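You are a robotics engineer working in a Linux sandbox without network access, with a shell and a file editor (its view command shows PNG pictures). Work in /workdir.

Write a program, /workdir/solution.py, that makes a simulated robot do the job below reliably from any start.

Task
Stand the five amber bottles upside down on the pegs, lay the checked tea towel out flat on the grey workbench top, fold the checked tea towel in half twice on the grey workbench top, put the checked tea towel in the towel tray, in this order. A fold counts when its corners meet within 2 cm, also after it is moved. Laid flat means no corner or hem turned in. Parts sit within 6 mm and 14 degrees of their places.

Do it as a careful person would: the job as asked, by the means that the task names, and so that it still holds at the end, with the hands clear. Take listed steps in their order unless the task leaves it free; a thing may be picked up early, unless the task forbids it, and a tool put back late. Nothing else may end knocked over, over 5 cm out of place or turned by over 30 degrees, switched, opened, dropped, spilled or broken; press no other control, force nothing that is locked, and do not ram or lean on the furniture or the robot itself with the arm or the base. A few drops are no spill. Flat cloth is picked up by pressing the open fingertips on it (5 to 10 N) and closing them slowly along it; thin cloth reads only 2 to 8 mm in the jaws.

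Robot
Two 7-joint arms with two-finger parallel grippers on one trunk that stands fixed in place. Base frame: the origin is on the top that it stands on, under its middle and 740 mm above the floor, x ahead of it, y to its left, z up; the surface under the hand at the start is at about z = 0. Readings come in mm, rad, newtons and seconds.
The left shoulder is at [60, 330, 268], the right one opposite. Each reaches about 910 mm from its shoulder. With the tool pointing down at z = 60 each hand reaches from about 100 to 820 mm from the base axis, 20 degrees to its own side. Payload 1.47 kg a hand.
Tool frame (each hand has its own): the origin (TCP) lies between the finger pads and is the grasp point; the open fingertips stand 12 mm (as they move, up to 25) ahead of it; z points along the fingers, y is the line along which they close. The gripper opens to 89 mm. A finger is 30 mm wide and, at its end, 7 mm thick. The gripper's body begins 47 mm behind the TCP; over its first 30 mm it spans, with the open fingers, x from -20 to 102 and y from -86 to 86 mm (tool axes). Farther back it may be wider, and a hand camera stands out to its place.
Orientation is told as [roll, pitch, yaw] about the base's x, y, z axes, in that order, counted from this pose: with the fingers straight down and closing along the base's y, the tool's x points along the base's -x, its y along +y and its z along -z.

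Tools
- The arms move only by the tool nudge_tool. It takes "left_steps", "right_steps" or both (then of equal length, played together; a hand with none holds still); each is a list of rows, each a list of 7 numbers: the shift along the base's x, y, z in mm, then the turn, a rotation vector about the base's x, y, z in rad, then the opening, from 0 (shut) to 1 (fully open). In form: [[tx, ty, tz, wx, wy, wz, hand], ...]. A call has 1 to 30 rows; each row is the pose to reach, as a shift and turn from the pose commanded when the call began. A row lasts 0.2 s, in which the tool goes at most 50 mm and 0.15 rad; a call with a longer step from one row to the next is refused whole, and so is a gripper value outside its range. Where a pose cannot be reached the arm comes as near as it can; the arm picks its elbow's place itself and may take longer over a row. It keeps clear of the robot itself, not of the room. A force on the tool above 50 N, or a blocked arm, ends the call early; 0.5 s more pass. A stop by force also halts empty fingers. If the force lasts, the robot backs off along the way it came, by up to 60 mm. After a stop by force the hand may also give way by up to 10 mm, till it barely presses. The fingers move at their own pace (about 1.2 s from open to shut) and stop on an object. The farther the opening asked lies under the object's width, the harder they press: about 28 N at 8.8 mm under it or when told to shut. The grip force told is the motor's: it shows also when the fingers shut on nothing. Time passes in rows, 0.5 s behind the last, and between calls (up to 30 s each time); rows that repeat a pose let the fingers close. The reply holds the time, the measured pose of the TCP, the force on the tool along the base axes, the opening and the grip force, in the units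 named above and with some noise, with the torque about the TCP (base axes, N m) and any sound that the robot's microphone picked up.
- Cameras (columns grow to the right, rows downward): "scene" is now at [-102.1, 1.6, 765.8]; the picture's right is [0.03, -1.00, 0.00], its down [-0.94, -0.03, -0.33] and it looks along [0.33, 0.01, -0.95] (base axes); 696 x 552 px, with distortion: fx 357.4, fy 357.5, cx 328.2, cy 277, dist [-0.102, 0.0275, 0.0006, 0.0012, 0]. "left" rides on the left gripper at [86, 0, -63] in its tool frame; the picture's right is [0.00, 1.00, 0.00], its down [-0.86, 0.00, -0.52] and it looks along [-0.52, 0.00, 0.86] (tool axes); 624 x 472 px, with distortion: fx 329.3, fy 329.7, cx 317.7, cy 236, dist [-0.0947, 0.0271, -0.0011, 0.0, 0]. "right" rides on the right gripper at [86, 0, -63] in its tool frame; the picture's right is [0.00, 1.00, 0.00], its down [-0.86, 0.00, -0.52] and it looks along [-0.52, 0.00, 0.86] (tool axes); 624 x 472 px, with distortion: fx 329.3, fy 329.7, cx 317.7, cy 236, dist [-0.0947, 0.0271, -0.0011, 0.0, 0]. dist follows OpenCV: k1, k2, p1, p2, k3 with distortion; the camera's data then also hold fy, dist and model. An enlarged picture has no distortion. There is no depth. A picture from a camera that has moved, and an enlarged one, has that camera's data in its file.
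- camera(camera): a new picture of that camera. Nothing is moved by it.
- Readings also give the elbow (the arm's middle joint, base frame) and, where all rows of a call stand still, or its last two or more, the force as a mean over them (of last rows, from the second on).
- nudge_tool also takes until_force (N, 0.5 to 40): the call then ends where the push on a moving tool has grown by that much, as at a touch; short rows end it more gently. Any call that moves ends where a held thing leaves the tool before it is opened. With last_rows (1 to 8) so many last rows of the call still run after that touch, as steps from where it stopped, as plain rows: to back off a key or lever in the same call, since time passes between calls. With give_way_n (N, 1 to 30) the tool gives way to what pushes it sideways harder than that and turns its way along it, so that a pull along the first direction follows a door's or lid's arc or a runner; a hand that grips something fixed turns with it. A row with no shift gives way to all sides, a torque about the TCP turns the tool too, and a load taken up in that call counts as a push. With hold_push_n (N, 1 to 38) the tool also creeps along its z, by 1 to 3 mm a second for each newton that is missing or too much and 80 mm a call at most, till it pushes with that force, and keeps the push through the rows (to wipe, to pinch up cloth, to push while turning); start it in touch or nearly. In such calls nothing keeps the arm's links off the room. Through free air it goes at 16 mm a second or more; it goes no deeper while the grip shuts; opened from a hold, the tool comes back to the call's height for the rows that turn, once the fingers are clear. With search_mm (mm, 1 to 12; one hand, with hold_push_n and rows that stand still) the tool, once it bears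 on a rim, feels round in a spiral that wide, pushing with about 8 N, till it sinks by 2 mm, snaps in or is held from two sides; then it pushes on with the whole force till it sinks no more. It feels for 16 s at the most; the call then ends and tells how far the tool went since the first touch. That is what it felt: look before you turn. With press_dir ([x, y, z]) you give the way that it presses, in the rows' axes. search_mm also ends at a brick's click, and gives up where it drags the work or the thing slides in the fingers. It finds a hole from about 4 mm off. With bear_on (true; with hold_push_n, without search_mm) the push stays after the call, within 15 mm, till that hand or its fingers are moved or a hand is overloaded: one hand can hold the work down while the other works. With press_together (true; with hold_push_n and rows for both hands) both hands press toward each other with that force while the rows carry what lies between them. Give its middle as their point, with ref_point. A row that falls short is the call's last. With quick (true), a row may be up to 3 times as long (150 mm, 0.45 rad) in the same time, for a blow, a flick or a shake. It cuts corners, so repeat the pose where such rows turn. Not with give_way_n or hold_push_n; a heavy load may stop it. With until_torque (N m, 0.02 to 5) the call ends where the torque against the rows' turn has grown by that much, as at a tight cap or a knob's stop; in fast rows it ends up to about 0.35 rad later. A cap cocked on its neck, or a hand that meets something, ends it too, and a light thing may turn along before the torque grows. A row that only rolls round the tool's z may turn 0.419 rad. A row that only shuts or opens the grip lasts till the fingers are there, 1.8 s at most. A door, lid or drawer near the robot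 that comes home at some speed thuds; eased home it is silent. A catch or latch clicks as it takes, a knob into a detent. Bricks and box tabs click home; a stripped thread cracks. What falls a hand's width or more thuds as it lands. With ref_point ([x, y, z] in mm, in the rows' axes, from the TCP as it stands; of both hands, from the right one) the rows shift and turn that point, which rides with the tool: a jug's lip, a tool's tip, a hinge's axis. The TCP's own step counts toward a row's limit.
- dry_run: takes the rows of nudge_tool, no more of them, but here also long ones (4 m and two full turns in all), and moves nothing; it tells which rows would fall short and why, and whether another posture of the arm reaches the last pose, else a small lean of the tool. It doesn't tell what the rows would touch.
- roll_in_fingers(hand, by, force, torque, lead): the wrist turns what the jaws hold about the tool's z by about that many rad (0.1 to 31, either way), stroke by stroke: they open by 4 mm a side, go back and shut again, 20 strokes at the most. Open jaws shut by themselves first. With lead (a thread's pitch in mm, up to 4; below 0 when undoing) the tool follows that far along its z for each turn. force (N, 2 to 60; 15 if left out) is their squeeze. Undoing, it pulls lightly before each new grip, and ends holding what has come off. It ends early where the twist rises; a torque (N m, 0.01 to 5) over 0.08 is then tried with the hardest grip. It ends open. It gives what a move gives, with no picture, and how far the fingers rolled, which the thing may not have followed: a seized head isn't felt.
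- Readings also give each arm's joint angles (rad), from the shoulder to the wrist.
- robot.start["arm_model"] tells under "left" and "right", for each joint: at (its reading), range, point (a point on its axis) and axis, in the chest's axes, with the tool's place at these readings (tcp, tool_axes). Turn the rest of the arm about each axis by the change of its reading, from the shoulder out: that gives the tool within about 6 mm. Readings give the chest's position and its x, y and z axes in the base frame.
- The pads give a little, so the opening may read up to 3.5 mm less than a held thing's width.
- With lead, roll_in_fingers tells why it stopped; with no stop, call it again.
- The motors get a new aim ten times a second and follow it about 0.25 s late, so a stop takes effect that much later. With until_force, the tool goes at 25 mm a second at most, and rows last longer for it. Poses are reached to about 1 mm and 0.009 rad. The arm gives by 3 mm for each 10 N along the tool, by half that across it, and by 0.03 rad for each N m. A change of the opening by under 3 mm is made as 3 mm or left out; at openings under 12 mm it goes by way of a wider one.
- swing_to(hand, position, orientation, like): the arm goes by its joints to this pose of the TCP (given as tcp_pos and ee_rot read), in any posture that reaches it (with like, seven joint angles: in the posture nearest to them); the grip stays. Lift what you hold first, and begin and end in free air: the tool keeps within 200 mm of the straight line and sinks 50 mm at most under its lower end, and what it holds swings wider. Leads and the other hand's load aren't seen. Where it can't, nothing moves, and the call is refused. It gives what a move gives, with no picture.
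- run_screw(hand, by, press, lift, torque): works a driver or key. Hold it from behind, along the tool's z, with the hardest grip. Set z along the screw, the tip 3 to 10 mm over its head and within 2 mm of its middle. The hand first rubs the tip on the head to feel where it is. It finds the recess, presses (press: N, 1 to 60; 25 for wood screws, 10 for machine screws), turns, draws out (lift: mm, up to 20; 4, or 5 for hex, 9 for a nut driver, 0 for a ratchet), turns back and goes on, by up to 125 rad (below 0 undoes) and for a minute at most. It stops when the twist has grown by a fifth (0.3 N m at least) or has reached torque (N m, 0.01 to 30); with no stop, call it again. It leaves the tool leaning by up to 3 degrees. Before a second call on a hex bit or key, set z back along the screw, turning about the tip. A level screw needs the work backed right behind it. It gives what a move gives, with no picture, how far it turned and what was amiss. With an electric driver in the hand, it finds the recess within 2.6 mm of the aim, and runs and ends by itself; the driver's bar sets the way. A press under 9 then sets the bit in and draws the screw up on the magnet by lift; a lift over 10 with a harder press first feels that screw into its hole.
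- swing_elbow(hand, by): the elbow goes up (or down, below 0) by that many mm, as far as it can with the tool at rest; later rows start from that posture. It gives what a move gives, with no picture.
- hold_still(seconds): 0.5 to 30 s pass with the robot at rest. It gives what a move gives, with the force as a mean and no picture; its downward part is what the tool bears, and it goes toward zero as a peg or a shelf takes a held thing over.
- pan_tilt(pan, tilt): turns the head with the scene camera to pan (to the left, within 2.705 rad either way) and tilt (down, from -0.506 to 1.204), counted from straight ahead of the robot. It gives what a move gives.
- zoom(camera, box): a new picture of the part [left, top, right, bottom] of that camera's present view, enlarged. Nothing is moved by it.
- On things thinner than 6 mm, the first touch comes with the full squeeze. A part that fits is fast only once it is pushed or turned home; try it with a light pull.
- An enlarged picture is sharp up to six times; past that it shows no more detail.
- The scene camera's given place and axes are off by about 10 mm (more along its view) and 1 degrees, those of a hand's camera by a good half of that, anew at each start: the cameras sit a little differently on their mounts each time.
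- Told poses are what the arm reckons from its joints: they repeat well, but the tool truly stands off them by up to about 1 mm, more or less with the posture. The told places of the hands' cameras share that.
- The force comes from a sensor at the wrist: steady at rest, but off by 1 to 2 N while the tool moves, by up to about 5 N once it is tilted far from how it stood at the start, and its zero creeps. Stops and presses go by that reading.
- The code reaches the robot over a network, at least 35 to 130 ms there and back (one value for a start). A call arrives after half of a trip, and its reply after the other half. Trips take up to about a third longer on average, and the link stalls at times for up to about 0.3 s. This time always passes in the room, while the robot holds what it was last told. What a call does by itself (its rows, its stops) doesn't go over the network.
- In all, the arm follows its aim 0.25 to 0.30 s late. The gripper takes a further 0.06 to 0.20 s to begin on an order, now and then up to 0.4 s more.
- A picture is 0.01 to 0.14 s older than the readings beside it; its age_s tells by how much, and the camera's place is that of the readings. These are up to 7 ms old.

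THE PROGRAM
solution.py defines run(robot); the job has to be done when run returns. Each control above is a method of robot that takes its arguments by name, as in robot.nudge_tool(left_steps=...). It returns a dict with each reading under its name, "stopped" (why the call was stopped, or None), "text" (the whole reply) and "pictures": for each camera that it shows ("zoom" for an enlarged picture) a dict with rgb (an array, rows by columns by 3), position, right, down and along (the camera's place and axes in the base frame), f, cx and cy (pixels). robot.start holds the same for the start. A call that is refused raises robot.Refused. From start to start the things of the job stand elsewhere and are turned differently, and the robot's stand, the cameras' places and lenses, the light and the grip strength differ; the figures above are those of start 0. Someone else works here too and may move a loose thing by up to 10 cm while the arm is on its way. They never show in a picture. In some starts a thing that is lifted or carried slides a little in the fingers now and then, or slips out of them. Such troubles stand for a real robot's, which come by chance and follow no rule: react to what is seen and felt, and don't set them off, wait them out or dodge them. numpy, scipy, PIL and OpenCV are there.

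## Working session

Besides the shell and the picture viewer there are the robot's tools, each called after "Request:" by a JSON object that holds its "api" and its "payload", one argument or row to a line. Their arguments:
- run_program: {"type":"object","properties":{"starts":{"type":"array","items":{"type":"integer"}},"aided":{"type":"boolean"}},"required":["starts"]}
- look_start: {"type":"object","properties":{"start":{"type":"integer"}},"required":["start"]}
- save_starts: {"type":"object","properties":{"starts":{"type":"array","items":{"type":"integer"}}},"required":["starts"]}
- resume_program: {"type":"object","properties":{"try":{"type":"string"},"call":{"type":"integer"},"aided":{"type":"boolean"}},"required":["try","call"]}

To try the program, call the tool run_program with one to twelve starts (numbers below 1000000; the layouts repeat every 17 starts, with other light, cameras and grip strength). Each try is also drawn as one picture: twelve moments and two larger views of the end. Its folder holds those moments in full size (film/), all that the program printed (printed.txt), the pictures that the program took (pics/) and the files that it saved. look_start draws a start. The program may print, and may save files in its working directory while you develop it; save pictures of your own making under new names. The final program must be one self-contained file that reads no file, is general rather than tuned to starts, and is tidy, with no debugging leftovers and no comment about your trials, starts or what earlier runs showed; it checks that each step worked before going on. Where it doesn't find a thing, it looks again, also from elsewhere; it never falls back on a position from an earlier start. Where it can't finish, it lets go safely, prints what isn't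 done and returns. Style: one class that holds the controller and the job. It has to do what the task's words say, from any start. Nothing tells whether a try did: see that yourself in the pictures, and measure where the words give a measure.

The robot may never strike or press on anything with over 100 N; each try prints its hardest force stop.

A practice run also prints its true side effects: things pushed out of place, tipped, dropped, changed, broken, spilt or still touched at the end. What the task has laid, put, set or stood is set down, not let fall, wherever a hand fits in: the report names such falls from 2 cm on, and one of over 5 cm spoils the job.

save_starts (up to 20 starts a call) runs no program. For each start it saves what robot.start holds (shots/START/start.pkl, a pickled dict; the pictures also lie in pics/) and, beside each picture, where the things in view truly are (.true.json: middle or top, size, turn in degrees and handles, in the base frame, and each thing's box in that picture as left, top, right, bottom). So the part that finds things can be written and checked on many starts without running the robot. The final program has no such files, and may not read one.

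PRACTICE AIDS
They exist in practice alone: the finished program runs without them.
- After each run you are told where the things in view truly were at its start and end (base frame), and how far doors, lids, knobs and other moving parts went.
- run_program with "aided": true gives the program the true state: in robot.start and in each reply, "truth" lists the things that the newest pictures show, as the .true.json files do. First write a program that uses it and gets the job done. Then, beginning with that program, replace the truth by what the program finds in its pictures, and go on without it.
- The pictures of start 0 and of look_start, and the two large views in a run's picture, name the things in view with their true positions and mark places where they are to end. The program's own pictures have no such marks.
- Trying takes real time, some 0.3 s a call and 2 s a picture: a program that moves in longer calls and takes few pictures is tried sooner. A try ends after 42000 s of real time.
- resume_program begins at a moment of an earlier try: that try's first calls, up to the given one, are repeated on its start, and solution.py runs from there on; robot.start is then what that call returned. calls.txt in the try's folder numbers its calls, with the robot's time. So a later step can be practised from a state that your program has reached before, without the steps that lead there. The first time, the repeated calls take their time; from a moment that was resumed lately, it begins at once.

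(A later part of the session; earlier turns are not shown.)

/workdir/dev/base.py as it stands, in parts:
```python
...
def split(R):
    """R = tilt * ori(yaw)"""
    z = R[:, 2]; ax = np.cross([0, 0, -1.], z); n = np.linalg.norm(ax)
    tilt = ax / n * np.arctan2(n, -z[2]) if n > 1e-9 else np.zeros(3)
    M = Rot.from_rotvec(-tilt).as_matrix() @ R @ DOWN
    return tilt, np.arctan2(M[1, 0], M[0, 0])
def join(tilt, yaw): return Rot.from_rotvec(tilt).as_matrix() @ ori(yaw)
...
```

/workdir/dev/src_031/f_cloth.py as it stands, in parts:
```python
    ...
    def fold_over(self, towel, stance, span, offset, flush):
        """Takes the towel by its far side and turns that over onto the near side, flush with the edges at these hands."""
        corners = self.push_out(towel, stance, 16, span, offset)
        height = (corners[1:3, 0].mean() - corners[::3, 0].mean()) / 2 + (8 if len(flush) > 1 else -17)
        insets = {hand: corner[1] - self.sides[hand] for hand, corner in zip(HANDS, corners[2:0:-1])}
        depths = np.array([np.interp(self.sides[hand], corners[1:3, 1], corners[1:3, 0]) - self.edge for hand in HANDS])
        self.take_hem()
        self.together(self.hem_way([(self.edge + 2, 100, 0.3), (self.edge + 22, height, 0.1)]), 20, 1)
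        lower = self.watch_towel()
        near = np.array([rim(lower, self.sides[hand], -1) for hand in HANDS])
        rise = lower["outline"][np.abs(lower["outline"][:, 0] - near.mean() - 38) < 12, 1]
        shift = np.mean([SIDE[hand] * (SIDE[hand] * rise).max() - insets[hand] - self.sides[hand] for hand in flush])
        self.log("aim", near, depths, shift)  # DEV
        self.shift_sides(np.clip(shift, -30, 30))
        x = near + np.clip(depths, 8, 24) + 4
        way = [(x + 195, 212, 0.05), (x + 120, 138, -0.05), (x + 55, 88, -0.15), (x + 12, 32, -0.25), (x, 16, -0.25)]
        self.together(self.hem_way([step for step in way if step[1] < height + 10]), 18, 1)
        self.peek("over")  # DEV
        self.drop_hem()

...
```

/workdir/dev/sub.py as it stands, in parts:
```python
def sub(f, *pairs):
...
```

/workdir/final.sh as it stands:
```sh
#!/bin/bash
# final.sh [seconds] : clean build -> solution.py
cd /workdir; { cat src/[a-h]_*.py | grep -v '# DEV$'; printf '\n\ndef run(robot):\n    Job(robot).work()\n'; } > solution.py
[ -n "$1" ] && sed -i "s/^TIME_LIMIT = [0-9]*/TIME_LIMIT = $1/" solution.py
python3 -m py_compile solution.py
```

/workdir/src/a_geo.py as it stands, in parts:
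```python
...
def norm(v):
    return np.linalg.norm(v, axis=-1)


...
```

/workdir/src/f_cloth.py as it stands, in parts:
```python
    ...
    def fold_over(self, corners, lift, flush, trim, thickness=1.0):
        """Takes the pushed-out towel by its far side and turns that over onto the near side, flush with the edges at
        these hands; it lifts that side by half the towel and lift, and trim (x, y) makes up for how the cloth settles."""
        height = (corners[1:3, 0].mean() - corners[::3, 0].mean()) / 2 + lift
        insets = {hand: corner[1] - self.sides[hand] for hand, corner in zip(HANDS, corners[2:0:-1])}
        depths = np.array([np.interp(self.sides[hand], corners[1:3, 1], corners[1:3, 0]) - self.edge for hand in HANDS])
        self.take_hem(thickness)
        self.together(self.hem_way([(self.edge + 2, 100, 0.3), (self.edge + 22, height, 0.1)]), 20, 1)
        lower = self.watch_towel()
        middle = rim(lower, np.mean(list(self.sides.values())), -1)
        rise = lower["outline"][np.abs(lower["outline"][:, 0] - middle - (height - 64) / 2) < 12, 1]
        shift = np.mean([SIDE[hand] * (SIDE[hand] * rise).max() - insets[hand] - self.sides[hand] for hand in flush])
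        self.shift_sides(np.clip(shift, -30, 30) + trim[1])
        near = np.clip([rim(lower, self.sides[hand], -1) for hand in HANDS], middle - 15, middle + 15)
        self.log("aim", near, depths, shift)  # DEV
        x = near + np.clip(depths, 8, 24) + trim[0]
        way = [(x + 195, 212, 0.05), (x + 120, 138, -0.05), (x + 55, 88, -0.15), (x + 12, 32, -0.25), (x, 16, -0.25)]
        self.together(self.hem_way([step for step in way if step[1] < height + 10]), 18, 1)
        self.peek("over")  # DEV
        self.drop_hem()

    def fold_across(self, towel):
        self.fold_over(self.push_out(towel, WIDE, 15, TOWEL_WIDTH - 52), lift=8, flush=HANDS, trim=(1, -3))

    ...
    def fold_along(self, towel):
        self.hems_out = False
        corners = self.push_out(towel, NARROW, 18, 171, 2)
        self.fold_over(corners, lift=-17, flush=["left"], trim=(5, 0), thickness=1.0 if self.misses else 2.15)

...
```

```bash
cd /workdir; python3 - <<'E'
import re,glob,numpy as np
for f in sorted(glob.glob('runs/03[0-3]_start*/log.txt')):
    L=open(f).read().split('\n'); T=None; st=None; out=[]; C=None
    for l in L:
        if l.startswith('   T '): T=np.array(eval(l[5:l.index(']]')+2]))
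        if l.startswith('   P over'): O=np.array(eval(l[10:l.index(']]')+2]))
        if l.startswith('   state') and '[[' in l: C=np.array(eval(l[l.index('[['):l.index(']]')+2]),float)
        if l.startswith('   STATE'):
            s=int(l.split()[1])
            if (st==2 and s==3 or st==4 and s==5) and C is not None:
                u=(C[2]-C[1])/np.linalg.norm(C[2]-C[1]); v=np.array([u[1],-u[0]])
                o='F%d vis dy %+.0f (l%+.0f r%+.0f) wid %+.0f depth l%.0f r%.0f'%(st//2,(C[3]+C[0]-C[1]-C[2])@u,(C[3]-C[2])@u,(C[0]-C[1])@u,np.linalg.norm(C[3]-C[0])-np.linalg.norm(C[2]-C[1]),(C[2]-C[3])@v,(C[1]-C[0])@v)
                if T is not None:
                    top=np.argsort(-O[:,2])[:2]; bot=[i for i in range(4) if i not in top]
                    o+=' true (%+.0f,%+.0f)'%tuple(T[top,:2].mean(0)-T[bot,:2].mean(0))
                out.append(o)
            st=s
    if out: print(f[5:17],' || '.join(out))
E
```

```text
030_start68/ F1 vis dy -5 (l-5 r+0) wid -5 depth l233 r229 true (+6,+0) || F2 vis dy +9 (l+5 r+4) wid +1 depth l161 r163 true (+2,+2)
030_start69/ F1 vis dy -8 (l-7 r-1) wid -6 depth l234 r226 true (-1,+0) || F2 vis dy +5 (l+3 r+2) wid +1 depth l166 r166 true (-0,-4)
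030_start70/ F1 vis dy +1 (l-1 r+3) wid -4 depth l236 r231 true (-6,-3) || F2 vis dy +8 (l+4 r+4) wid +0 depth l164 r167 true (-4,-2)
030_start72/ F1 vis dy +3 (l+2 r+1) wid +1 depth l229 r227 true (+4,+1) || F2 vis dy +10 (l+4 r+6) wid -2 depth l166 r161 true (+1,-4)
030_start73/ F1 vis dy -6 (l-3 r-3) wid +0 depth l231 r231 true (+6,-7) || F2 vis dy +5 (l+1 r+4) wid -3 depth l164 r163 true (+2,+0)
030_start75/ F1 vis dy -3 (l-3 r+0) wid -3 depth l228 r230 true (+3,-2) || F2 vis dy +9 (l+5 r+4) wid +1 depth l161 r164 true (-0,+3)
030_start76/ F1 vis dy -1 (l-2 r+1) wid -3 depth l231 r232 true (+4,-2) || F2 vis dy +11 (l+5 r+6) wid -1 depth l162 r165 true (+4,+2)
030_start77/ F1 vis dy -0 (l-2 r+1) wid -3 depth l226 r233 true (+8,-3) || F2 vis dy +13 (l+5 r+7) wid -2 depth l164 r163 true (+6,+6)
030_start82/ F1 vis dy +1 (l-0 r+2) wid -2 depth l230 r231 true (+10,+0) || F2 vis dy +7 (l+4 r+4) wid +0 depth l164 r164 true (+2,-0)
030_start83/ F1 vis dy -1 (l-2 r+2) wid -4 depth l232 r232 true (+9,+0) || F2 vis dy +7 (l+2 r+4) wid -2 depth l165 r163 true (+2,-0)
031_start100 F1 vis dy -2 (l-3 r+1) wid -4 depth l228 r224 || F2 vis dy +7 (l+3 r+5) wid -2 depth l164 r165
031_start85/ F1 vis dy +1 (l-1 r+2) wid -3 depth l229 r229
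031_start86/ F1 vis dy +5 (l+2 r+4) wid -2 depth l228 r233 || F2 vis dy +9 (l+5 r+5) wid +0 depth l163 r163
031_start87/ F1 vis dy +7 (l+3 r+4) wid -1 depth l225 r229 || F2 vis dy +10 (l+6 r+4) wid +3 depth l166 r165
031_start89/ F1 vis dy +8 (l+3 r+6) wid -3 depth l227 r227 || F2 vis dy +5 (l-1 r+6) wid -7 depth l161 r159
031_start90/ F1 vis dy +1 (l-0 r+2) wid -2 depth l227 r228 || F2 vis dy +10 (l+4 r+6) wid -2 depth l160 r162
031_start93/ F1 vis dy +1 (l+0 r+1) wid -0 depth l233 r227 || F1 vis dy -4 (l-4 r+0) wid -4 depth l229 r224
031_start96/ F1 vis dy +0 (l+0 r+0) wid +0 depth l229 r225 || F2 vis dy +3 (l-1 r+3) wid -3 depth l172 r162
031_start99/ F1 vis dy +1 (l-0 r+2) wid -2 depth l227 r229 || F2 vis dy +6 (l+3 r+3) wid -0 depth l167 r160
032_start102 F1 vis dy -6 (l-3 r-3) wid +0 depth l233 r231 || F2 vis dy +4 (l+2 r+2) wid -0 depth l161 r162
032_start103 F1 vis dy -4 (l-2 r-1) wid -1 depth l237 r232 || F2 vis dy +2 (l+1 r+1) wid +0 depth l161 r161
032_start105 F1 vis dy -12 (l-4 r-9) wid +5 depth l237 r229 || F2 vis dy +1 (l-1 r+3) wid -4 depth l166 r165
032_start106 F1 vis dy -0 (l-0 r+0) wid -1 depth l225 r232 || F2 vis dy +3 (l-3 r+5) wid -8 depth l170 r165
032_start109 F1 vis dy -2 (l-2 r+0) wid -2 depth l228 r231 || F1 vis dy +1 (l+5 r-4) wid +9 depth l227 r231 || F2 vis dy -5 (l-6 r+1) wid -7 depth l172 r164
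032_start110 F1 vis dy +1 (l+2 r-1) wid +4 depth l236 r228 || F2 vis dy -16 (l-8 r-7) wid -0 depth l173 r162
032_start111 F1 vis dy -4 (l-1 r-3) wid +2 depth l226 r225
032_start112 F1 vis dy -6 (l-3 r-4) wid +1 depth l229 r227 || F2 vis dy +13 (l+7 r+6) wid +1 depth l164 r164
032_start114 F1 vis dy -13 (l-8 r-5) wid -3 depth l235 r225 || F2 vis dy -2 (l-1 r-1) wid +0 depth l163 r164
032_start115 F1 vis dy +12 (l+6 r+6) wid -0 depth l231 r232 || F2 vis dy -3 (l-1 r-2) wid +1 depth l166 r165
033_start110 F1 vis dy +1 (l-0 r+2) wid -2 depth l239 r236 true (-13,+0) || F2 vis dy +7 (l+2 r+4) wid -2 depth l165 r166 true (-4,-3)
033_start114 F1 vis dy -13 (l-5 r-7) wid +2 depth l237 r227 true (-0,-6) || F2 vis dy +9 (l+4 r+5) wid -1 depth l164 r164 true (+3,-1)
033_start53/ F1 vis dy +2 (l+2 r+0) wid +2 depth l226 r226 true (-1,-6) || F2 vis dy +1 (l-1 r+1) wid -2 depth l164 r163 true (-6,+0)
033_start70/ F1 vis dy +2 (l-6 r+7) wid -13 depth l224 r224 true (+16,+6) || F2 vis dy +7 (l-1 r+8) wid -9 depth l159 r165 true (+46,-22)
033_start75/ F1 vis dy +1 (l+1 r+0) wid +1 depth l227 r231 true (+2,-4) || F2 vis dy +14 (l+9 r+5) wid +4 depth l162 r165 true (-0,+4)
033_start77/ F1 vis dy +2 (l+2 r+0) wid +2 depth l236 r232 true (-2,-12) || F2 vis dy +0 (l+0 r+0) wid +0 depth l167 r162 true (-5,-10)
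033_start93/ F1 vis dy +3 (l+1 r+2) wid -1 depth l229 r230 true (+2,-2) || F2 vis dy +8 (l+3 r+4) wid -1 depth l163 r165 true (+2,+4)
```

```bash
cd /workdir; for r in 030 031 032 033; do echo "$r src: $(stat -c %y dev/src_$r | cut -c12-19)  limit $(grep -o 'time.time(), [0-9]*' dev/src_$r/z_dev.py | head -1)  films: $(stat -c %y runs/${r}_start*/film.png | cut -c12-19 | sort | sed -n '1p;$p' | tr '\n' ' ') logs: $(stat -c %y runs/${r}_start*/log.txt | cut -c12-19 | sort | sed -n '1p;$p' | tr '\n' ' ')"; done
python3 - <<'E'
exec(open('dev/sub.py').read())
sub('f_cloth.py',
'''and lift, and trim (x, y) makes up for how the cloth settles."""''','''and lift, and stops short by trim, as the hem unrolls."""''',
'''np.clip(shift, -30, 30) + trim[1])''','''np.clip(shift, -30, 30))''',
'''np.clip(depths, 8, 24) + trim[0]''','''np.clip(depths, 8, 24) + trim''',
'''trim=(1, -3))''','''trim=3)''','''trim=(5, 0),''','''trim=5,''')
E
./final.sh; python3 dev/mkf.py q 2 5 | cut -c1-150
```

```text
030 src: 20:24:17  limit time.time(), 112  films: 00:00:00 00:00:00  logs: 19:24:03 20:19:53 
031 src: 20:31:23  limit time.time(), 200  films: 00:00:00 00:00:00  logs: 20:45:15 23:53:59 
032 src: 00:15:20  limit time.time(), 165  films: 00:00:00 00:00:00  logs: 01:16:10 03:03:11 
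033 src: 03:34:33  limit time.time(), 90  films: 00:00:00 00:00:00  logs: 04:35:19 05:09:17 
== 2
   move tray [348. 373.   4.] [348. 448.   0.]
119 fold_along c {'CLEAR right': 7} l[350, 196, 42] r[348, 2, 44]
120 fold_along c {'CLEAR right': 6} l[341, 203, 86] r[338, -15, 84]
   move tray [348. 448.   0.] [348. 373.   4.]
done
calls 161 time 377
== 5
   move tray [348. 367.  -3.] [348. 413.   0.]
   move tray [348. 413.   0.] [348. 367.  -3.]
done
calls 161 time 376
```

```bash
cd /workdir; ./final.sh 10200; grep -n "^TIME_LIMIT" solution.py; rm -rf dev/src_034; cp -r src dev/src_034
tail -5 solution.py
```

```text
33:TIME_LIMIT = 10200  # seconds by the clock, after which the robot lets go and tidies up
        print("not done: " + "; ".join(undone) if undone else "done")


def run(robot):
    Job(robot).work()
```

Request:
{"api": "run_program", "payload": {
  "starts": [121,122,124,125,126,127,128,130,131,133,134,135],
  "aided": false
}}

```text
start 121: the program ran to its end; ended at 662 s after 354 calls; force stops 0; side effects: none; picture: runs/034_start121/film.png
truly, at the start (base frame, mm): draining rack middle [308.0, -229.0, 52.0], turned -98.0 degrees; amber bottle middle [415.0, -406.0, 27.0], turned 82.0 degrees; amber bottle middle [423.0, -351.0, 27.0], turned 82.0 degrees; amber bottle middle [431.0, -300.0, 27.0], turned 82.0 degrees; amber bottle middle [438.0, -248.0, 27.0], turned 82.0 degrees; amber bottle middle [445.0, -200.0, 27.0], turned 82.0 degrees; checked tea towel middle [261.0, 110.0, 19.0], its own corners [[270.0, -32.0, 1.0], [325.0, 89.0, 2.0], [211.0, 198.0, 1.0], [190.0, 63.0, 1.0]], 27% lying open; grey workbench top top [123.0, 28.0, 0.0], turned 90.0 degrees; towel tray top [348.0, 373.0, 4.0], turned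 94.0 degrees; rinsing board middle [357.0, -290.0, 8.0], turned 82.0 degrees; towel tray middle [348.0, 373.0, 13.0], turned 94.0 degrees
truly, at the end (base frame, mm): draining rack middle [308.0, -229.0, 52.0], turned -98.0 degrees; amber bottle middle [293.0, -333.0, 85.0], turned 39.0 degrees; amber bottle middle [299.0, -281.0, 85.0], turned 76.0 degrees; amber bottle middle [310.0, -230.0, 85.0], turned 55.0 degrees; amber bottle middle [314.0, -177.0, 85.0], turned 70.0 degrees; amber bottle middle [323.0, -125.0, 85.0], turned 111.0 degrees; checked tea towel middle [411.0, 374.0, 8.0], its own corners [[490.0, 268.0, 9.0], [496.0, 274.0, 10.0], [499.0, 275.0, 8.0], [495.0, 271.0, 6.0]], 26% lying open; grey workbench top top [123.0, 28.0, 0.0], turned 90.0 degrees; towel tray top [348.0, 374.0, 4.0], turned 94.0 degrees; towel tray middle [348.0, 374.0, 13.0], turned 94.0 degrees; rinsing board middle [357.0, -290.0, 8.0], turned 82.0 degrees
done

start 122: the program ran to its end; ended at 793 s after 398 calls; force stops 0; side effects: none; picture: runs/034_start122/film.png
truly, at the start (base frame, mm): draining rack middle [264.0, -240.0, 52.0], turned 164.0 degrees; amber bottle middle [453.0, -377.0, 27.0], turned 87.0 degrees; amber bottle middle [456.0, -322.0, 27.0], turned 87.0 degrees; amber bottle middle [459.0, -270.0, 27.0], turned 87.0 degrees; amber bottle middle [462.0, -218.0, 27.0], turned 87.0 degrees; amber bottle middle [465.0, -169.0, 27.0], turned 87.0 degrees; checked tea towel middle [261.0, 110.0, 19.0], its own corners [[270.0, -32.0, 1.0], [325.0, 89.0, 2.0], [210.0, 199.0, 1.0], [190.0, 66.0, 1.0]], 27% lying open; grey workbench top top [123.0, 28.0, 0.0], turned 90.0 degrees; towel tray top [324.0, 399.0,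 4.0], turned 91.0 degrees; rinsing board middle [385.0, -267.0, 8.0], turned 87.0 degrees; towel tray middle [324.0, 399.0, 13.0], turned 91.0 degrees
truly, at the end (base frame, mm): draining rack middle [264.0, -240.0, 51.0], turned 164.0 degrees; amber bottle middle [164.0, -211.0, 85.0], turned 119.0 degrees; amber bottle middle [213.0, -227.0, 85.0], turned 124.0 degrees; amber bottle middle [266.0, -241.0, 85.0], turned 127.0 degrees; amber bottle middle [315.0, -255.0, 85.0], turned 114.0 degrees; amber bottle middle [363.0, -269.0, 85.0], turned 93.0 degrees; checked tea towel middle [385.0, 416.0, 8.0], its own corners [[463.0, 311.0, 7.0], [462.0, 306.0, 5.0], [454.0, 303.0, 13.0], [462.0, 311.0, 18.0]], 25% lying open; grey workbench top top [123.0, 28.0, 0.0], turned 90.0 degrees; towel tray top [325.0, 419.0, 4.0], turned 90.0 degrees; rinsing board middle [385.0, -267.0, 8.0], turned 87.0 degrees; towel tray middle [325.0, 419.0, 13.0], turned 90.0 degrees
done

start 124: the program ran to its end; ended at 1305 s after 604 calls; force stops 0; side effects: none; picture: runs/034_start124/film.png
truly, at the start (base frame, mm): draining rack middle [228.0, -278.0, 52.0], turned 76.0 degrees; amber bottle middle [409.0, -381.0, 27.0], turned 88.0 degrees; amber bottle middle [411.0, -326.0, 27.0], turned 88.0 degrees; amber bottle middle [413.0, -274.0, 27.0], turned 88.0 degrees; amber bottle middle [414.0, -222.0, 27.0], turned 88.0 degrees; amber bottle middle [416.0, -173.0, 27.0], turned 88.0 degrees; checked tea towel middle [261.0, 110.0, 19.0], its own corners [[270.0, -32.0, 1.0], [325.0, 89.0, 2.0], [210.0, 199.0, 1.0], [190.0, 66.0, 1.0]], 27% lying open; grey workbench top top [123.0, 28.0, 0.0], turned 90.0 degrees; towel tray top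 [348.0, 367.0, 4.0], turned 87.0 degrees; rinsing board middle [339.0, -273.0, 8.0], turned 88.0 degrees; towel tray middle [348.0, 367.0, 13.0], turned 87.0 degrees
truly, at the end (base frame, mm): draining rack middle [228.0, -278.0, 52.0], turned 76.0 degrees; amber bottle middle [252.0, -179.0, 85.0], turned -81.0 degrees; amber bottle middle [242.0, -228.0, 85.0], turned 118.0 degrees; amber bottle middle [228.0, -278.0, 85.0], turned 116.0 degrees; amber bottle middle [216.0, -330.0, 85.0], turned 114.0 degrees; amber bottle middle [201.0, -379.0, 85.0], turned 50.0 degrees; checked tea towel middle [432.0, 67.0, 13.0], its own corners [[305.0, 28.0, 5.0], [530.0, 133.0, 1.0], [453.0, 236.0, 1.0], [318.0, -14.0, 18.0]], 27% lying open; grey workbench top top [123.0, 28.0, 0.0], turned 90.0 degrees; towel tray top [349.0, 366.0, 4.0], turned 88.0 degrees; towel tray middle [349.0, 366.0, 13.0], turned 88.0 degrees; rinsing board middle [339.0, -273.0, 8.0], turned 88.0 degrees
trying again, as the towel's edge was missed
trying again, as the towel's edge was missed
trying again, as the towel's edge was missed
stopped, as the time has run out
not done: spreading, folding and stowing the towel

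start 125: the program ran to its end; ended at 1258 s after 598 calls; force stops 0; side effects: none; picture: runs/034_start125/film.png
truly, at the start (base frame, mm): draining rack middle [248.0, -208.0, 52.0], turned 81.0 degrees; amber bottle middle [425.0, -388.0, 27.0], turned 88.0 degrees; amber bottle middle [427.0, -333.0, 27.0], turned 88.0 degrees; amber bottle middle [429.0, -281.0, 27.0], turned 88.0 degrees; amber bottle middle [431.0, -229.0, 27.0], turned 88.0 degrees; amber bottle middle [433.0, -180.0, 27.0], turned 88.0 degrees; checked tea towel middle [265.0, 106.0, 23.0], its own corners [[269.0, -32.0, 1.0], [325.0, 91.0, 2.0], [207.0, 201.0, 16.0], [185.0, 74.0, 1.0]], 22% lying open; grey workbench top top [123.0, 28.0, 0.0], turned 90.0 degrees; towel tray top [311.0, 337.0, 4.0], turned 99.0 degrees; rinsing board middle [355.0, -279.0, 8.0], turned 88.0 degrees; towel tray middle [311.0, 337.0, 13.0], turned 99.0 degrees
truly, at the end (base frame, mm): draining rack middle [248.0, -207.0, 52.0], turned 82.0 degrees; amber bottle middle [263.0, -103.0, 85.0], turned 139.0 degrees; amber bottle middle [256.0, -156.0, 85.0], turned 131.0 degrees; amber bottle middle [248.0, -207.0, 85.0], turned 102.0 degrees; amber bottle middle [241.0, -259.0, 85.0], turned 102.0 degrees; amber bottle middle [233.0, -310.0, 85.0], turned 99.0 degrees; checked tea towel middle [299.0, 105.0, 4.0], its own corners [[507.0, 263.0, 8.0], [122.0, 253.0, 1.0], [67.0, -44.0, 5.0], [525.0, -43.0, 1.0]], 83% lying open; grey workbench top top [123.0, 28.0, 0.0], turned 90.0 degrees; towel tray top [311.0, 339.0, 4.0], turned 98.0 degrees; rinsing board middle [355.0, -278.0, 8.0], turned 88.0 degrees; towel tray middle [311.0, 339.0, 13.0], turned 98.0 degrees
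trying again, as no trailing corner was caught
stopped, as the time has run out
not done: spreading, folding and stowing the towel

start 126: the program ran to its end; ended at 666 s after 347 calls; force stops 0; side effects: none; picture: runs/034_start126/film.png
truly, at the start (base frame, mm): draining rack middle [299.0, -253.0, 52.0], turned 112.0 degrees; amber bottle middle [445.0, -392.0, 27.0], turned 96.0 degrees; amber bottle middle [440.0, -337.0, 27.0], turned 96.0 degrees; amber bottle middle [435.0, -285.0, 27.0], turned 96.0 degrees; amber bottle middle [430.0, -233.0, 27.0], turned 96.0 degrees; amber bottle middle [425.0, -185.0, 27.0], turned 96.0 degrees; checked tea towel middle [261.0, 110.0, 19.0], its own corners [[270.0, -32.0, 1.0], [325.0, 89.0, 2.0], [210.0, 199.0, 1.0], [190.0, 66.0, 1.0]], 27% lying open; grey workbench top top [123.0, 28.0, 0.0], turned 90.0 degrees; towel tray top [360.0, 373.0, 4.0], turned 87.0 degrees; rinsing board middle [361.0, -294.0, 8.0], turned 96.0 degrees; towel tray middle [360.0, 373.0, 13.0], turned 87.0 degrees
truly, at the end (base frame, mm): draining rack middle [299.0, -253.0, 52.0], turned 112.0 degrees; amber bottle middle [335.0, -350.0, 85.0], turned 75.0 degrees; amber bottle middle [318.0, -302.0, 85.0], turned 84.0 degrees; amber bottle middle [298.0, -253.0, 85.0], turned 84.0 degrees; amber bottle middle [279.0, -205.0, 85.0], turned 83.0 degrees; amber bottle middle [258.0, -157.0, 85.0], turned 114.0 degrees; checked tea towel middle [421.0, 368.0, 8.0], its own corners [[490.0, 253.0, 5.0], [490.0, 254.0, 7.0], [492.0, 255.0, 12.0], [482.0, 254.0, 12.0]], 26% lying open; grey workbench top top [123.0, 28.0, 0.0], turned 90.0 degrees; towel tray top [361.0, 375.0, 4.0], turned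 87.0 degrees; towel tray middle [361.0, 375.0, 13.0], turned 87.0 degrees; rinsing board middle [361.0, -294.0, 8.0], turned 96.0 degrees
done

start 127: the program ran to its end; ended at 769 s after 398 calls; force stops 0; side effects: none; picture: runs/034_start127/film.png
truly, at the start (base frame, mm): draining rack middle [240.0, -384.0, 50.0], turned -96.0 degrees; amber bottle middle [453.0, -493.0, 27.0], turned 91.0 degrees; amber bottle middle [452.0, -438.0, 27.0], turned 91.0 degrees; amber bottle middle [451.0, -386.0, 27.0], turned 91.0 degrees; amber bottle middle [450.0, -334.0, 27.0], turned 91.0 degrees; amber bottle middle [449.0, -285.0, 27.0], turned 91.0 degrees; checked tea towel middle [261.0, 10.0, 19.0], its own corners [[270.0, -132.0, 1.0], [325.0, -11.0, 2.0], [210.0, 99.0, 1.0], [189.0, -34.0, 1.0]], 27% lying open; grey workbench top top [123.0, -72.0, 0.0], turned 90.0 degrees; towel tray top [307.0, 286.0, 4.0], turned 85.0 degrees; rinsing board middle [377.0, -389.0, 8.0], turned 91.0 degrees; painted t-shirt middle [160.0, -656.0, 32.0], its own corners (two of the hem, then the upper outer ends) [[239.0, -652.0, 1.0], [167.0, -660.0, 1.0], [111.0, -558.0, 1.0], [215.0, -733.0, 1.0]], the middle of its top edge [76.0, -634.0, 5.0], 21% lying open; towel tray middle [307.0, 286.0, 13.0], turned 85.0 degrees
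truly, at the end (base frame, mm): draining rack middle [239.0, -384.0, 50.0], turned -96.0 degrees; amber bottle middle [219.0, -488.0, 81.0], turned 34.0 degrees; amber bottle middle [222.0, -437.0, 82.0], turned 127.0 degrees; amber bottle middle [230.0, -385.0, 83.0], turned 115.0 degrees; amber bottle middle [235.0, -334.0, 84.0], turned 131.0 degrees; amber bottle middle [240.0, -282.0, 85.0], turned 117.0 degrees; checked tea towel middle [365.0, 293.0, 8.0], its own corners [[446.0, 191.0, 24.0], [432.0, 194.0, 27.0], [442.0, 189.0, 11.0], [414.0, 220.0, 7.0]], 26% lying open; grey workbench top top [123.0, -72.0, 0.0], turned 90.0 degrees; towel tray top [306.0, 296.0, 4.0], turned 90.0 degrees; rinsing board middle [377.0, -389.0, 8.0], turned 91.0 degrees; towel tray middle [306.0, 296.0, 13.0], turned 90.0 degrees
done

start 128: the program ran to its end; ended at 1152 s after 551 calls; force stops 0; side effects: none; picture: runs/034_start128/film.png
truly, at the start (base frame, mm): draining rack middle [281.0, -339.0, 52.0], turned 104.0 degrees; amber bottle middle [456.0, -404.0, 27.0], turned 94.0 degrees; amber bottle middle [452.0, -349.0, 27.0], turned 94.0 degrees; amber bottle middle [448.0, -297.0, 27.0], turned 94.0 degrees; amber bottle middle [444.0, -245.0, 27.0], turned 94.0 degrees; amber bottle middle [441.0, -196.0, 27.0], turned 94.0 degrees; checked tea towel middle [261.0, 110.0, 19.0], its own corners [[270.0, -32.0, 1.0], [325.0, 89.0, 2.0], [210.0, 199.0, 1.0], [190.0, 66.0, 1.0]], 27% lying open; grey workbench top top [123.0, 28.0, 0.0], turned 90.0 degrees; towel tray top [347.0, 418.0, 4.0], turned 92.0 degrees; rinsing board middle [374.0, -304.0, 8.0], turned 94.0 degrees
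truly, at the end (base frame, mm): draining rack middle [281.0, -339.0, 52.0], turned 104.0 degrees; amber bottle middle [306.0, -439.0, 85.0], turned 56.0 degrees; amber bottle middle [294.0, -389.0, 85.0], turned 157.0 degrees; amber bottle middle [281.0, -338.0, 85.0], turned 154.0 degrees; amber bottle middle [268.0, -289.0, 85.0], turned 155.0 degrees; amber bottle middle [256.0, -237.0, 85.0], turned 140.0 degrees; checked tea towel middle [410.0, 418.0, 8.0], its own corners [[491.0, 306.0, 10.0], [489.0, 323.0, 14.0], [491.0, 311.0, 5.0], [492.0, 311.0, 7.0]], 26% lying open; grey workbench top top [123.0, 28.0, 0.0], turned 90.0 degrees; towel tray top [347.0, 418.0, 4.0], turned 92.0 degrees; rinsing board middle [374.0, -304.0, 8.0], turned 94.0 degrees; towel tray middle [347.0, 418.0, 13.0], turned 92.0 degrees
done

start 130: the program ran to its end; ended at 739 s after 377 calls; force stops 0; side effects: none; picture: runs/034_start130/film.png
truly, at the start (base frame, mm): draining rack middle [240.0, -349.0, 52.0], turned 56.0 degrees; amber bottle middle [411.0, -487.0, 27.0], turned 78.0 degrees; amber bottle middle [422.0, -433.0, 27.0], turned 78.0 degrees; amber bottle middle [432.0, -382.0, 27.0], turned 78.0 degrees; amber bottle middle [443.0, -332.0, 27.0], turned 78.0 degrees; amber bottle middle [453.0, -284.0, 27.0], turned 78.0 degrees; checked tea towel middle [261.0, 10.0, 19.0], its own corners [[270.0, -132.0, 1.0], [325.0, -11.0, 2.0], [210.0, 98.0, 1.0], [189.0, -33.0, 1.0]], 27% lying open; grey workbench top top [123.0, -72.0, 0.0], turned 90.0 degrees; towel tray top [309.0, 267.0, 4.0], turned 91.0 degrees; rinsing board middle [360.0, -369.0, 8.0], turned 78.0 degrees; painted t-shirt middle [160.0, -656.0, 32.0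], its own corners (two of the hem, then the upper outer ends) [[239.0, -652.0, 1.0], [167.0, -660.0, 1.0], [111.0, -558.0, 1.0], [215.0, -733.0, 1.0]], the middle of its top edge [76.0, -634.0, 5.0], 21% lying open; towel tray middle [309.0, 267.0, 13.0], turned 91.0 degrees
truly, at the end (base frame, mm): draining rack middle [240.0, -349.0, 52.0], turned 55.0 degrees; amber bottle middle [298.0, -263.0, 85.0], turned 105.0 degrees; amber bottle middle [269.0, -305.0, 85.0], turned 36.0 degrees; amber bottle middle [240.0, -349.0, 85.0], turned 35.0 degrees; amber bottle middle [211.0, -391.0, 85.0], turned 39.0 degrees; amber bottle middle [181.0, -435.0, 85.0], turned 25.0 degrees; checked tea towel middle [369.0, 263.0, 7.0], its own corners [[442.0, 154.0, 14.0], [453.0, 158.0, 16.0], [448.0, 157.0, 11.0], [448.0, 157.0, 5.0]], 26% lying open; grey workbench top top [123.0, -72.0, 0.0], turned 90.0 degrees; towel tray top [307.0, 267.0, 4.0], turned 91.0 degrees; rinsing board middle [360.0, -369.0, 8.0], turned 78.0 degrees; towel tray middle [307.0, 267.0, 13.0], turned 91.0 degrees
done

start 131: the program ran to its end; ended at 748 s after 381 calls; force stops 0; side effects: none; picture: runs/034_start131/film.png
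truly, at the start (base frame, mm): draining rack middle [369.0, -359.0, 52.0], turned -86.0 degrees; amber bottle middle [464.0, -373.0, 27.0], turned 94.0 degrees; amber bottle middle [460.0, -318.0, 27.0], turned 94.0 degrees; amber bottle middle [457.0, -266.0, 27.0], turned 94.0 degrees; amber bottle middle [453.0, -214.0, 27.0], turned 94.0 degrees; amber bottle middle [450.0, -165.0, 27.0], turned 94.0 degrees; checked tea towel middle [261.0, 110.0, 19.0], its own corners [[270.0, -32.0, 1.0], [325.0, 89.0, 2.0], [210.0, 199.0, 1.0], [190.0, 66.0, 1.0]], 27% lying open; grey workbench top top [123.0, 28.0, 0.0], turned 90.0 degrees; towel tray top [354.0, 383.0, 4.0], turned 95.0 degrees; rinsing board middle [383.0, -272.0, 8.0], turned 94.0 degrees
truly, at the end (base frame, mm): draining rack middle [369.0, -360.0, 52.0], turned -86.0 degrees; amber bottle middle [374.0, -464.0, 85.0], turned 52.0 degrees; amber bottle middle [371.0, -413.0, 85.0], turned 133.0 degrees; amber bottle middle [367.0, -361.0, 85.0], turned 140.0 degrees; amber bottle middle [364.0, -307.0, 85.0], turned 145.0 degrees; amber bottle middle [361.0, -255.0, 85.0], turned 124.0 degrees; checked tea towel middle [419.0, 386.0, 7.0], its own corners [[499.0, 289.0, 12.0], [504.0, 284.0, 14.0], [504.0, 280.0, 9.0], [501.0, 284.0, 6.0]], 26% lying open; grey workbench top top [123.0, 28.0, 0.0], turned 90.0 degrees; towel tray top [354.0, 384.0, 4.0], turned 94.0 degrees; rinsing board middle [383.0, -272.0, 8.0], turned 94.0 degrees; towel tray middle [354.0, 384.0, 13.0], turned 94.0 degrees
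done

start 133: the program ran to its end; ended at 741 s after 384 calls; force stops 0; side effects: none; picture: runs/034_start133/film.png
truly, at the start (base frame, mm): draining rack middle [292.0, -387.0, 52.0], turned -103.0 degrees; amber bottle middle [437.0, -468.0, 27.0], turned 90.0 degrees; amber bottle middle [437.0, -413.0, 27.0], turned 90.0 degrees; amber bottle middle [437.0, -361.0, 27.0], turned 90.0 degrees; amber bottle middle [437.0, -309.0, 27.0], turned 90.0 degrees; amber bottle middle [437.0, -260.0, 27.0], turned 90.0 degrees; checked tea towel middle [261.0, 10.0, 19.0], its own corners [[270.0, -132.0, 1.0], [325.0, -11.0, 2.0], [210.0, 99.0, 1.0], [189.0, -34.0, 1.0]], 27% lying open; grey workbench top top [123.0, -72.0, 0.0], turned 90.0 degrees; towel tray top [318.0, 278.0, 4.0], turned 94.0 degrees; rinsing board middle [363.0, -362.0, 8.0], turned 90.0 degrees; towel tray middle [318.0, 278.0, 13.0], turned 94.0 degrees
truly, at the end (base frame, mm): draining rack middle [292.0, -387.0, 52.0], turned -103.0 degrees; amber bottle middle [316.0, -285.0, 85.0], turned 113.0 degrees; amber bottle middle [303.0, -336.0, 85.0], turned 99.0 degrees; amber bottle middle [293.0, -386.0, 85.0], turned 122.0 degrees; amber bottle middle [281.0, -438.0, 85.0], turned 146.0 degrees; amber bottle middle [267.0, -488.0, 85.0], turned 32.0 degrees; checked tea towel middle [377.0, 280.0, 8.0], its own corners [[462.0, 173.0, 5.0], [447.0, 177.0, 12.0], [457.0, 179.0, 5.0], [454.0, 170.0, 7.0]], 26% lying open; grey workbench top top [123.0, -72.0, 0.0], turned 90.0 degrees; towel tray top [318.0, 278.0, 4.0], turned 94.0 degrees; rinsing board middle [363.0, -362.0, 8.0], turned 90.0 degrees; towel tray middle [318.0, 278.0, 13.0], turned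 94.0 degrees
done

start 134: the program ran to its end; ended at 873 s after 442 calls; force stops 0; side effects: none; picture: runs/034_start134/film.png
truly, at the start (base frame, mm): draining rack middle [237.0, -182.0, 52.0], turned 78.0 degrees; amber bottle middle [440.0, -367.0, 27.0], turned 100.0 degrees; amber bottle middle [431.0, -313.0, 27.0], turned 100.0 degrees; amber bottle middle [422.0, -261.0, 27.0], turned 100.0 degrees; amber bottle middle [414.0, -210.0, 27.0], turned 100.0 degrees; amber bottle middle [405.0, -162.0, 27.0], turned 100.0 degrees; checked tea towel middle [261.0, 110.0, 19.0], its own corners [[270.0, -32.0, 1.0], [325.0, 89.0, 2.0], [210.0, 199.0, 1.0], [190.0, 66.0, 1.0]], 27% lying open; grey workbench top top [123.0, 28.0, 0.0], turned 90.0 degrees; towel tray top [361.0, 438.0, 4.0], turned 88.0 degrees; rinsing board middle [350.0, -275.0, 8.0], turned 100.0 degrees
truly, at the end (base frame, mm): draining rack middle [237.0, -182.0, 52.0], turned 77.0 degrees; amber bottle middle [262.0, -79.0, 85.0], turned 136.0 degrees; amber bottle middle [249.0, -131.0, 85.0], turned 136.0 degrees; amber bottle middle [238.0, -181.0, 85.0], turned 129.0 degrees; amber bottle middle [224.0, -233.0, 85.0], turned 119.0 degrees; amber bottle middle [212.0, -284.0, 85.0], turned 88.0 degrees; checked tea towel middle [420.0, 432.0, 7.0], its own corners [[493.0, 317.0, 5.0], [491.0, 320.0, 7.0], [495.0, 321.0, 7.0], [484.0, 321.0, 13.0]], 26% lying open; grey workbench top top [123.0, 28.0, 0.0], turned 90.0 degrees; towel tray top [358.0, 439.0, 4.0], turned 88.0 degrees; towel tray middle [358.0, 439.0, 13.0], turned 88.0 degrees; rinsing board middle [350.0, -275.0, 8.0], turned 100.0 degrees
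trying again, as a pose was out of reach
trying again, as a pose was out of reach
trying again, as a pose was out of reach
trying again, as a pose was out of reach
done

start 135: the program ran to its end; ended at 697 s after 359 calls; force stops 0; side effects: none; picture: runs/034_start135/film.png
truly, at the start (base frame, mm): draining rack middle [256.0, -252.0, 52.0], turned 101.0 degrees; amber bottle middle [413.0, -369.0, 27.0], turned 82.0 degrees; amber bottle middle [421.0, -315.0, 27.0], turned 82.0 degrees; amber bottle middle [429.0, -263.0, 27.0], turned 82.0 degrees; amber bottle middle [436.0, -212.0, 27.0], turned 82.0 degrees; amber bottle middle [443.0, -163.0, 27.0], turned 82.0 degrees; checked tea towel middle [261.0, 110.0, 19.0], its own corners [[270.0, -32.0, 1.0], [325.0, 89.0, 2.0], [210.0, 199.0, 1.0], [190.0, 66.0, 1.0]], 27% lying open; grey workbench top top [123.0, 28.0, 0.0], turned 90.0 degrees; towel tray top [328.0, 350.0, 4.0], turned 79.0 degrees; rinsing board middle [355.0, -254.0, 8.0], turned 82.0 degrees; towel tray middle [328.0, 350.0, 13.0], turned 79.0 degrees
truly, at the end (base frame, mm): draining rack middle [256.0, -252.0, 52.0], turned 101.0 degrees; amber bottle middle [277.0, -353.0, 85.0], turned 73.0 degrees; amber bottle middle [267.0, -301.0, 85.0], turned 146.0 degrees; amber bottle middle [256.0, -251.0, 85.0], turned 134.0 degrees; amber bottle middle [246.0, -199.0, 85.0], turned 155.0 degrees; amber bottle middle [236.0, -149.0, 85.0], turned 137.0 degrees; checked tea towel middle [390.0, 351.0, 7.0], its own corners [[461.0, 240.0, 15.0], [468.0, 243.0, 16.0], [467.0, 244.0, 6.0], [465.0, 244.0, 5.0]], 27% lying open; grey workbench top top [123.0, 28.0, 0.0], turned 90.0 degrees; towel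 tray top [327.0, 353.0, 4.0], turned 90.0 degrees; rinsing board middle [355.0, -254.0, 8.0], turned 82.0 degrees; towel tray middle [327.0, 353.0, 13.0], turned 90.0 degrees
trying again, as the towel's edge was missed
done
```

```bash
cd /workdir; ./final.sh; grep -n "^TIME_LIMIT" solution.py; diff solution.py runs/034_start121/solution.py; python3 - <<'E'
import numpy as np
C={121:[[490,268,9],[496,274,10],[499,275,8],[495,271,6]],122:[[463,311,7],[462,306,5],[454,303,13],[462,311,18]],126:[[490,253,5],[490,254,7],[492,255,12],[482,254,12]],
127:[[446,191,24],[432,194,27],[442,189,11],[414,220,7]],128:[[491,306,10],[489,323,14],[491,311,5],[492,311,7]],130:[[442,154,14],[453,158,16],[448,157,11],[448,157,5]],
131:[[499,289,12],[504,284,14],[504,280,9],[501,284,6]],133:[[462,173,5],[447,177,12],[457,179,5],[454,170,7]],134:[[493,317,5],[491,320,7],[495,321,7],[484,321,13]],135:[[461,240,15],[468,243,16],[467,244,6],[465,244,5]]}
for k,c in C.items(): c=np.array(c); print(k, round(np.linalg.norm(c[:,None]-c,axis=-1).max(),1))
E
```

```text
33:TIME_LIMIT = 39000  # seconds by the clock, after which the robot lets go and tidies up
33c33
< TIME_LIMIT = 39000  # seconds by the clock, after which the robot lets go and tidies up
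---
> TIME_LIMIT = 10200  # seconds by the clock, after which the robot lets go and tidies up
121 11.4
122 13.9
126 10.7
127 46.4
128 17.6
130 12.1
131 10.7
133 17.0
134 12.7
135 11.5
```

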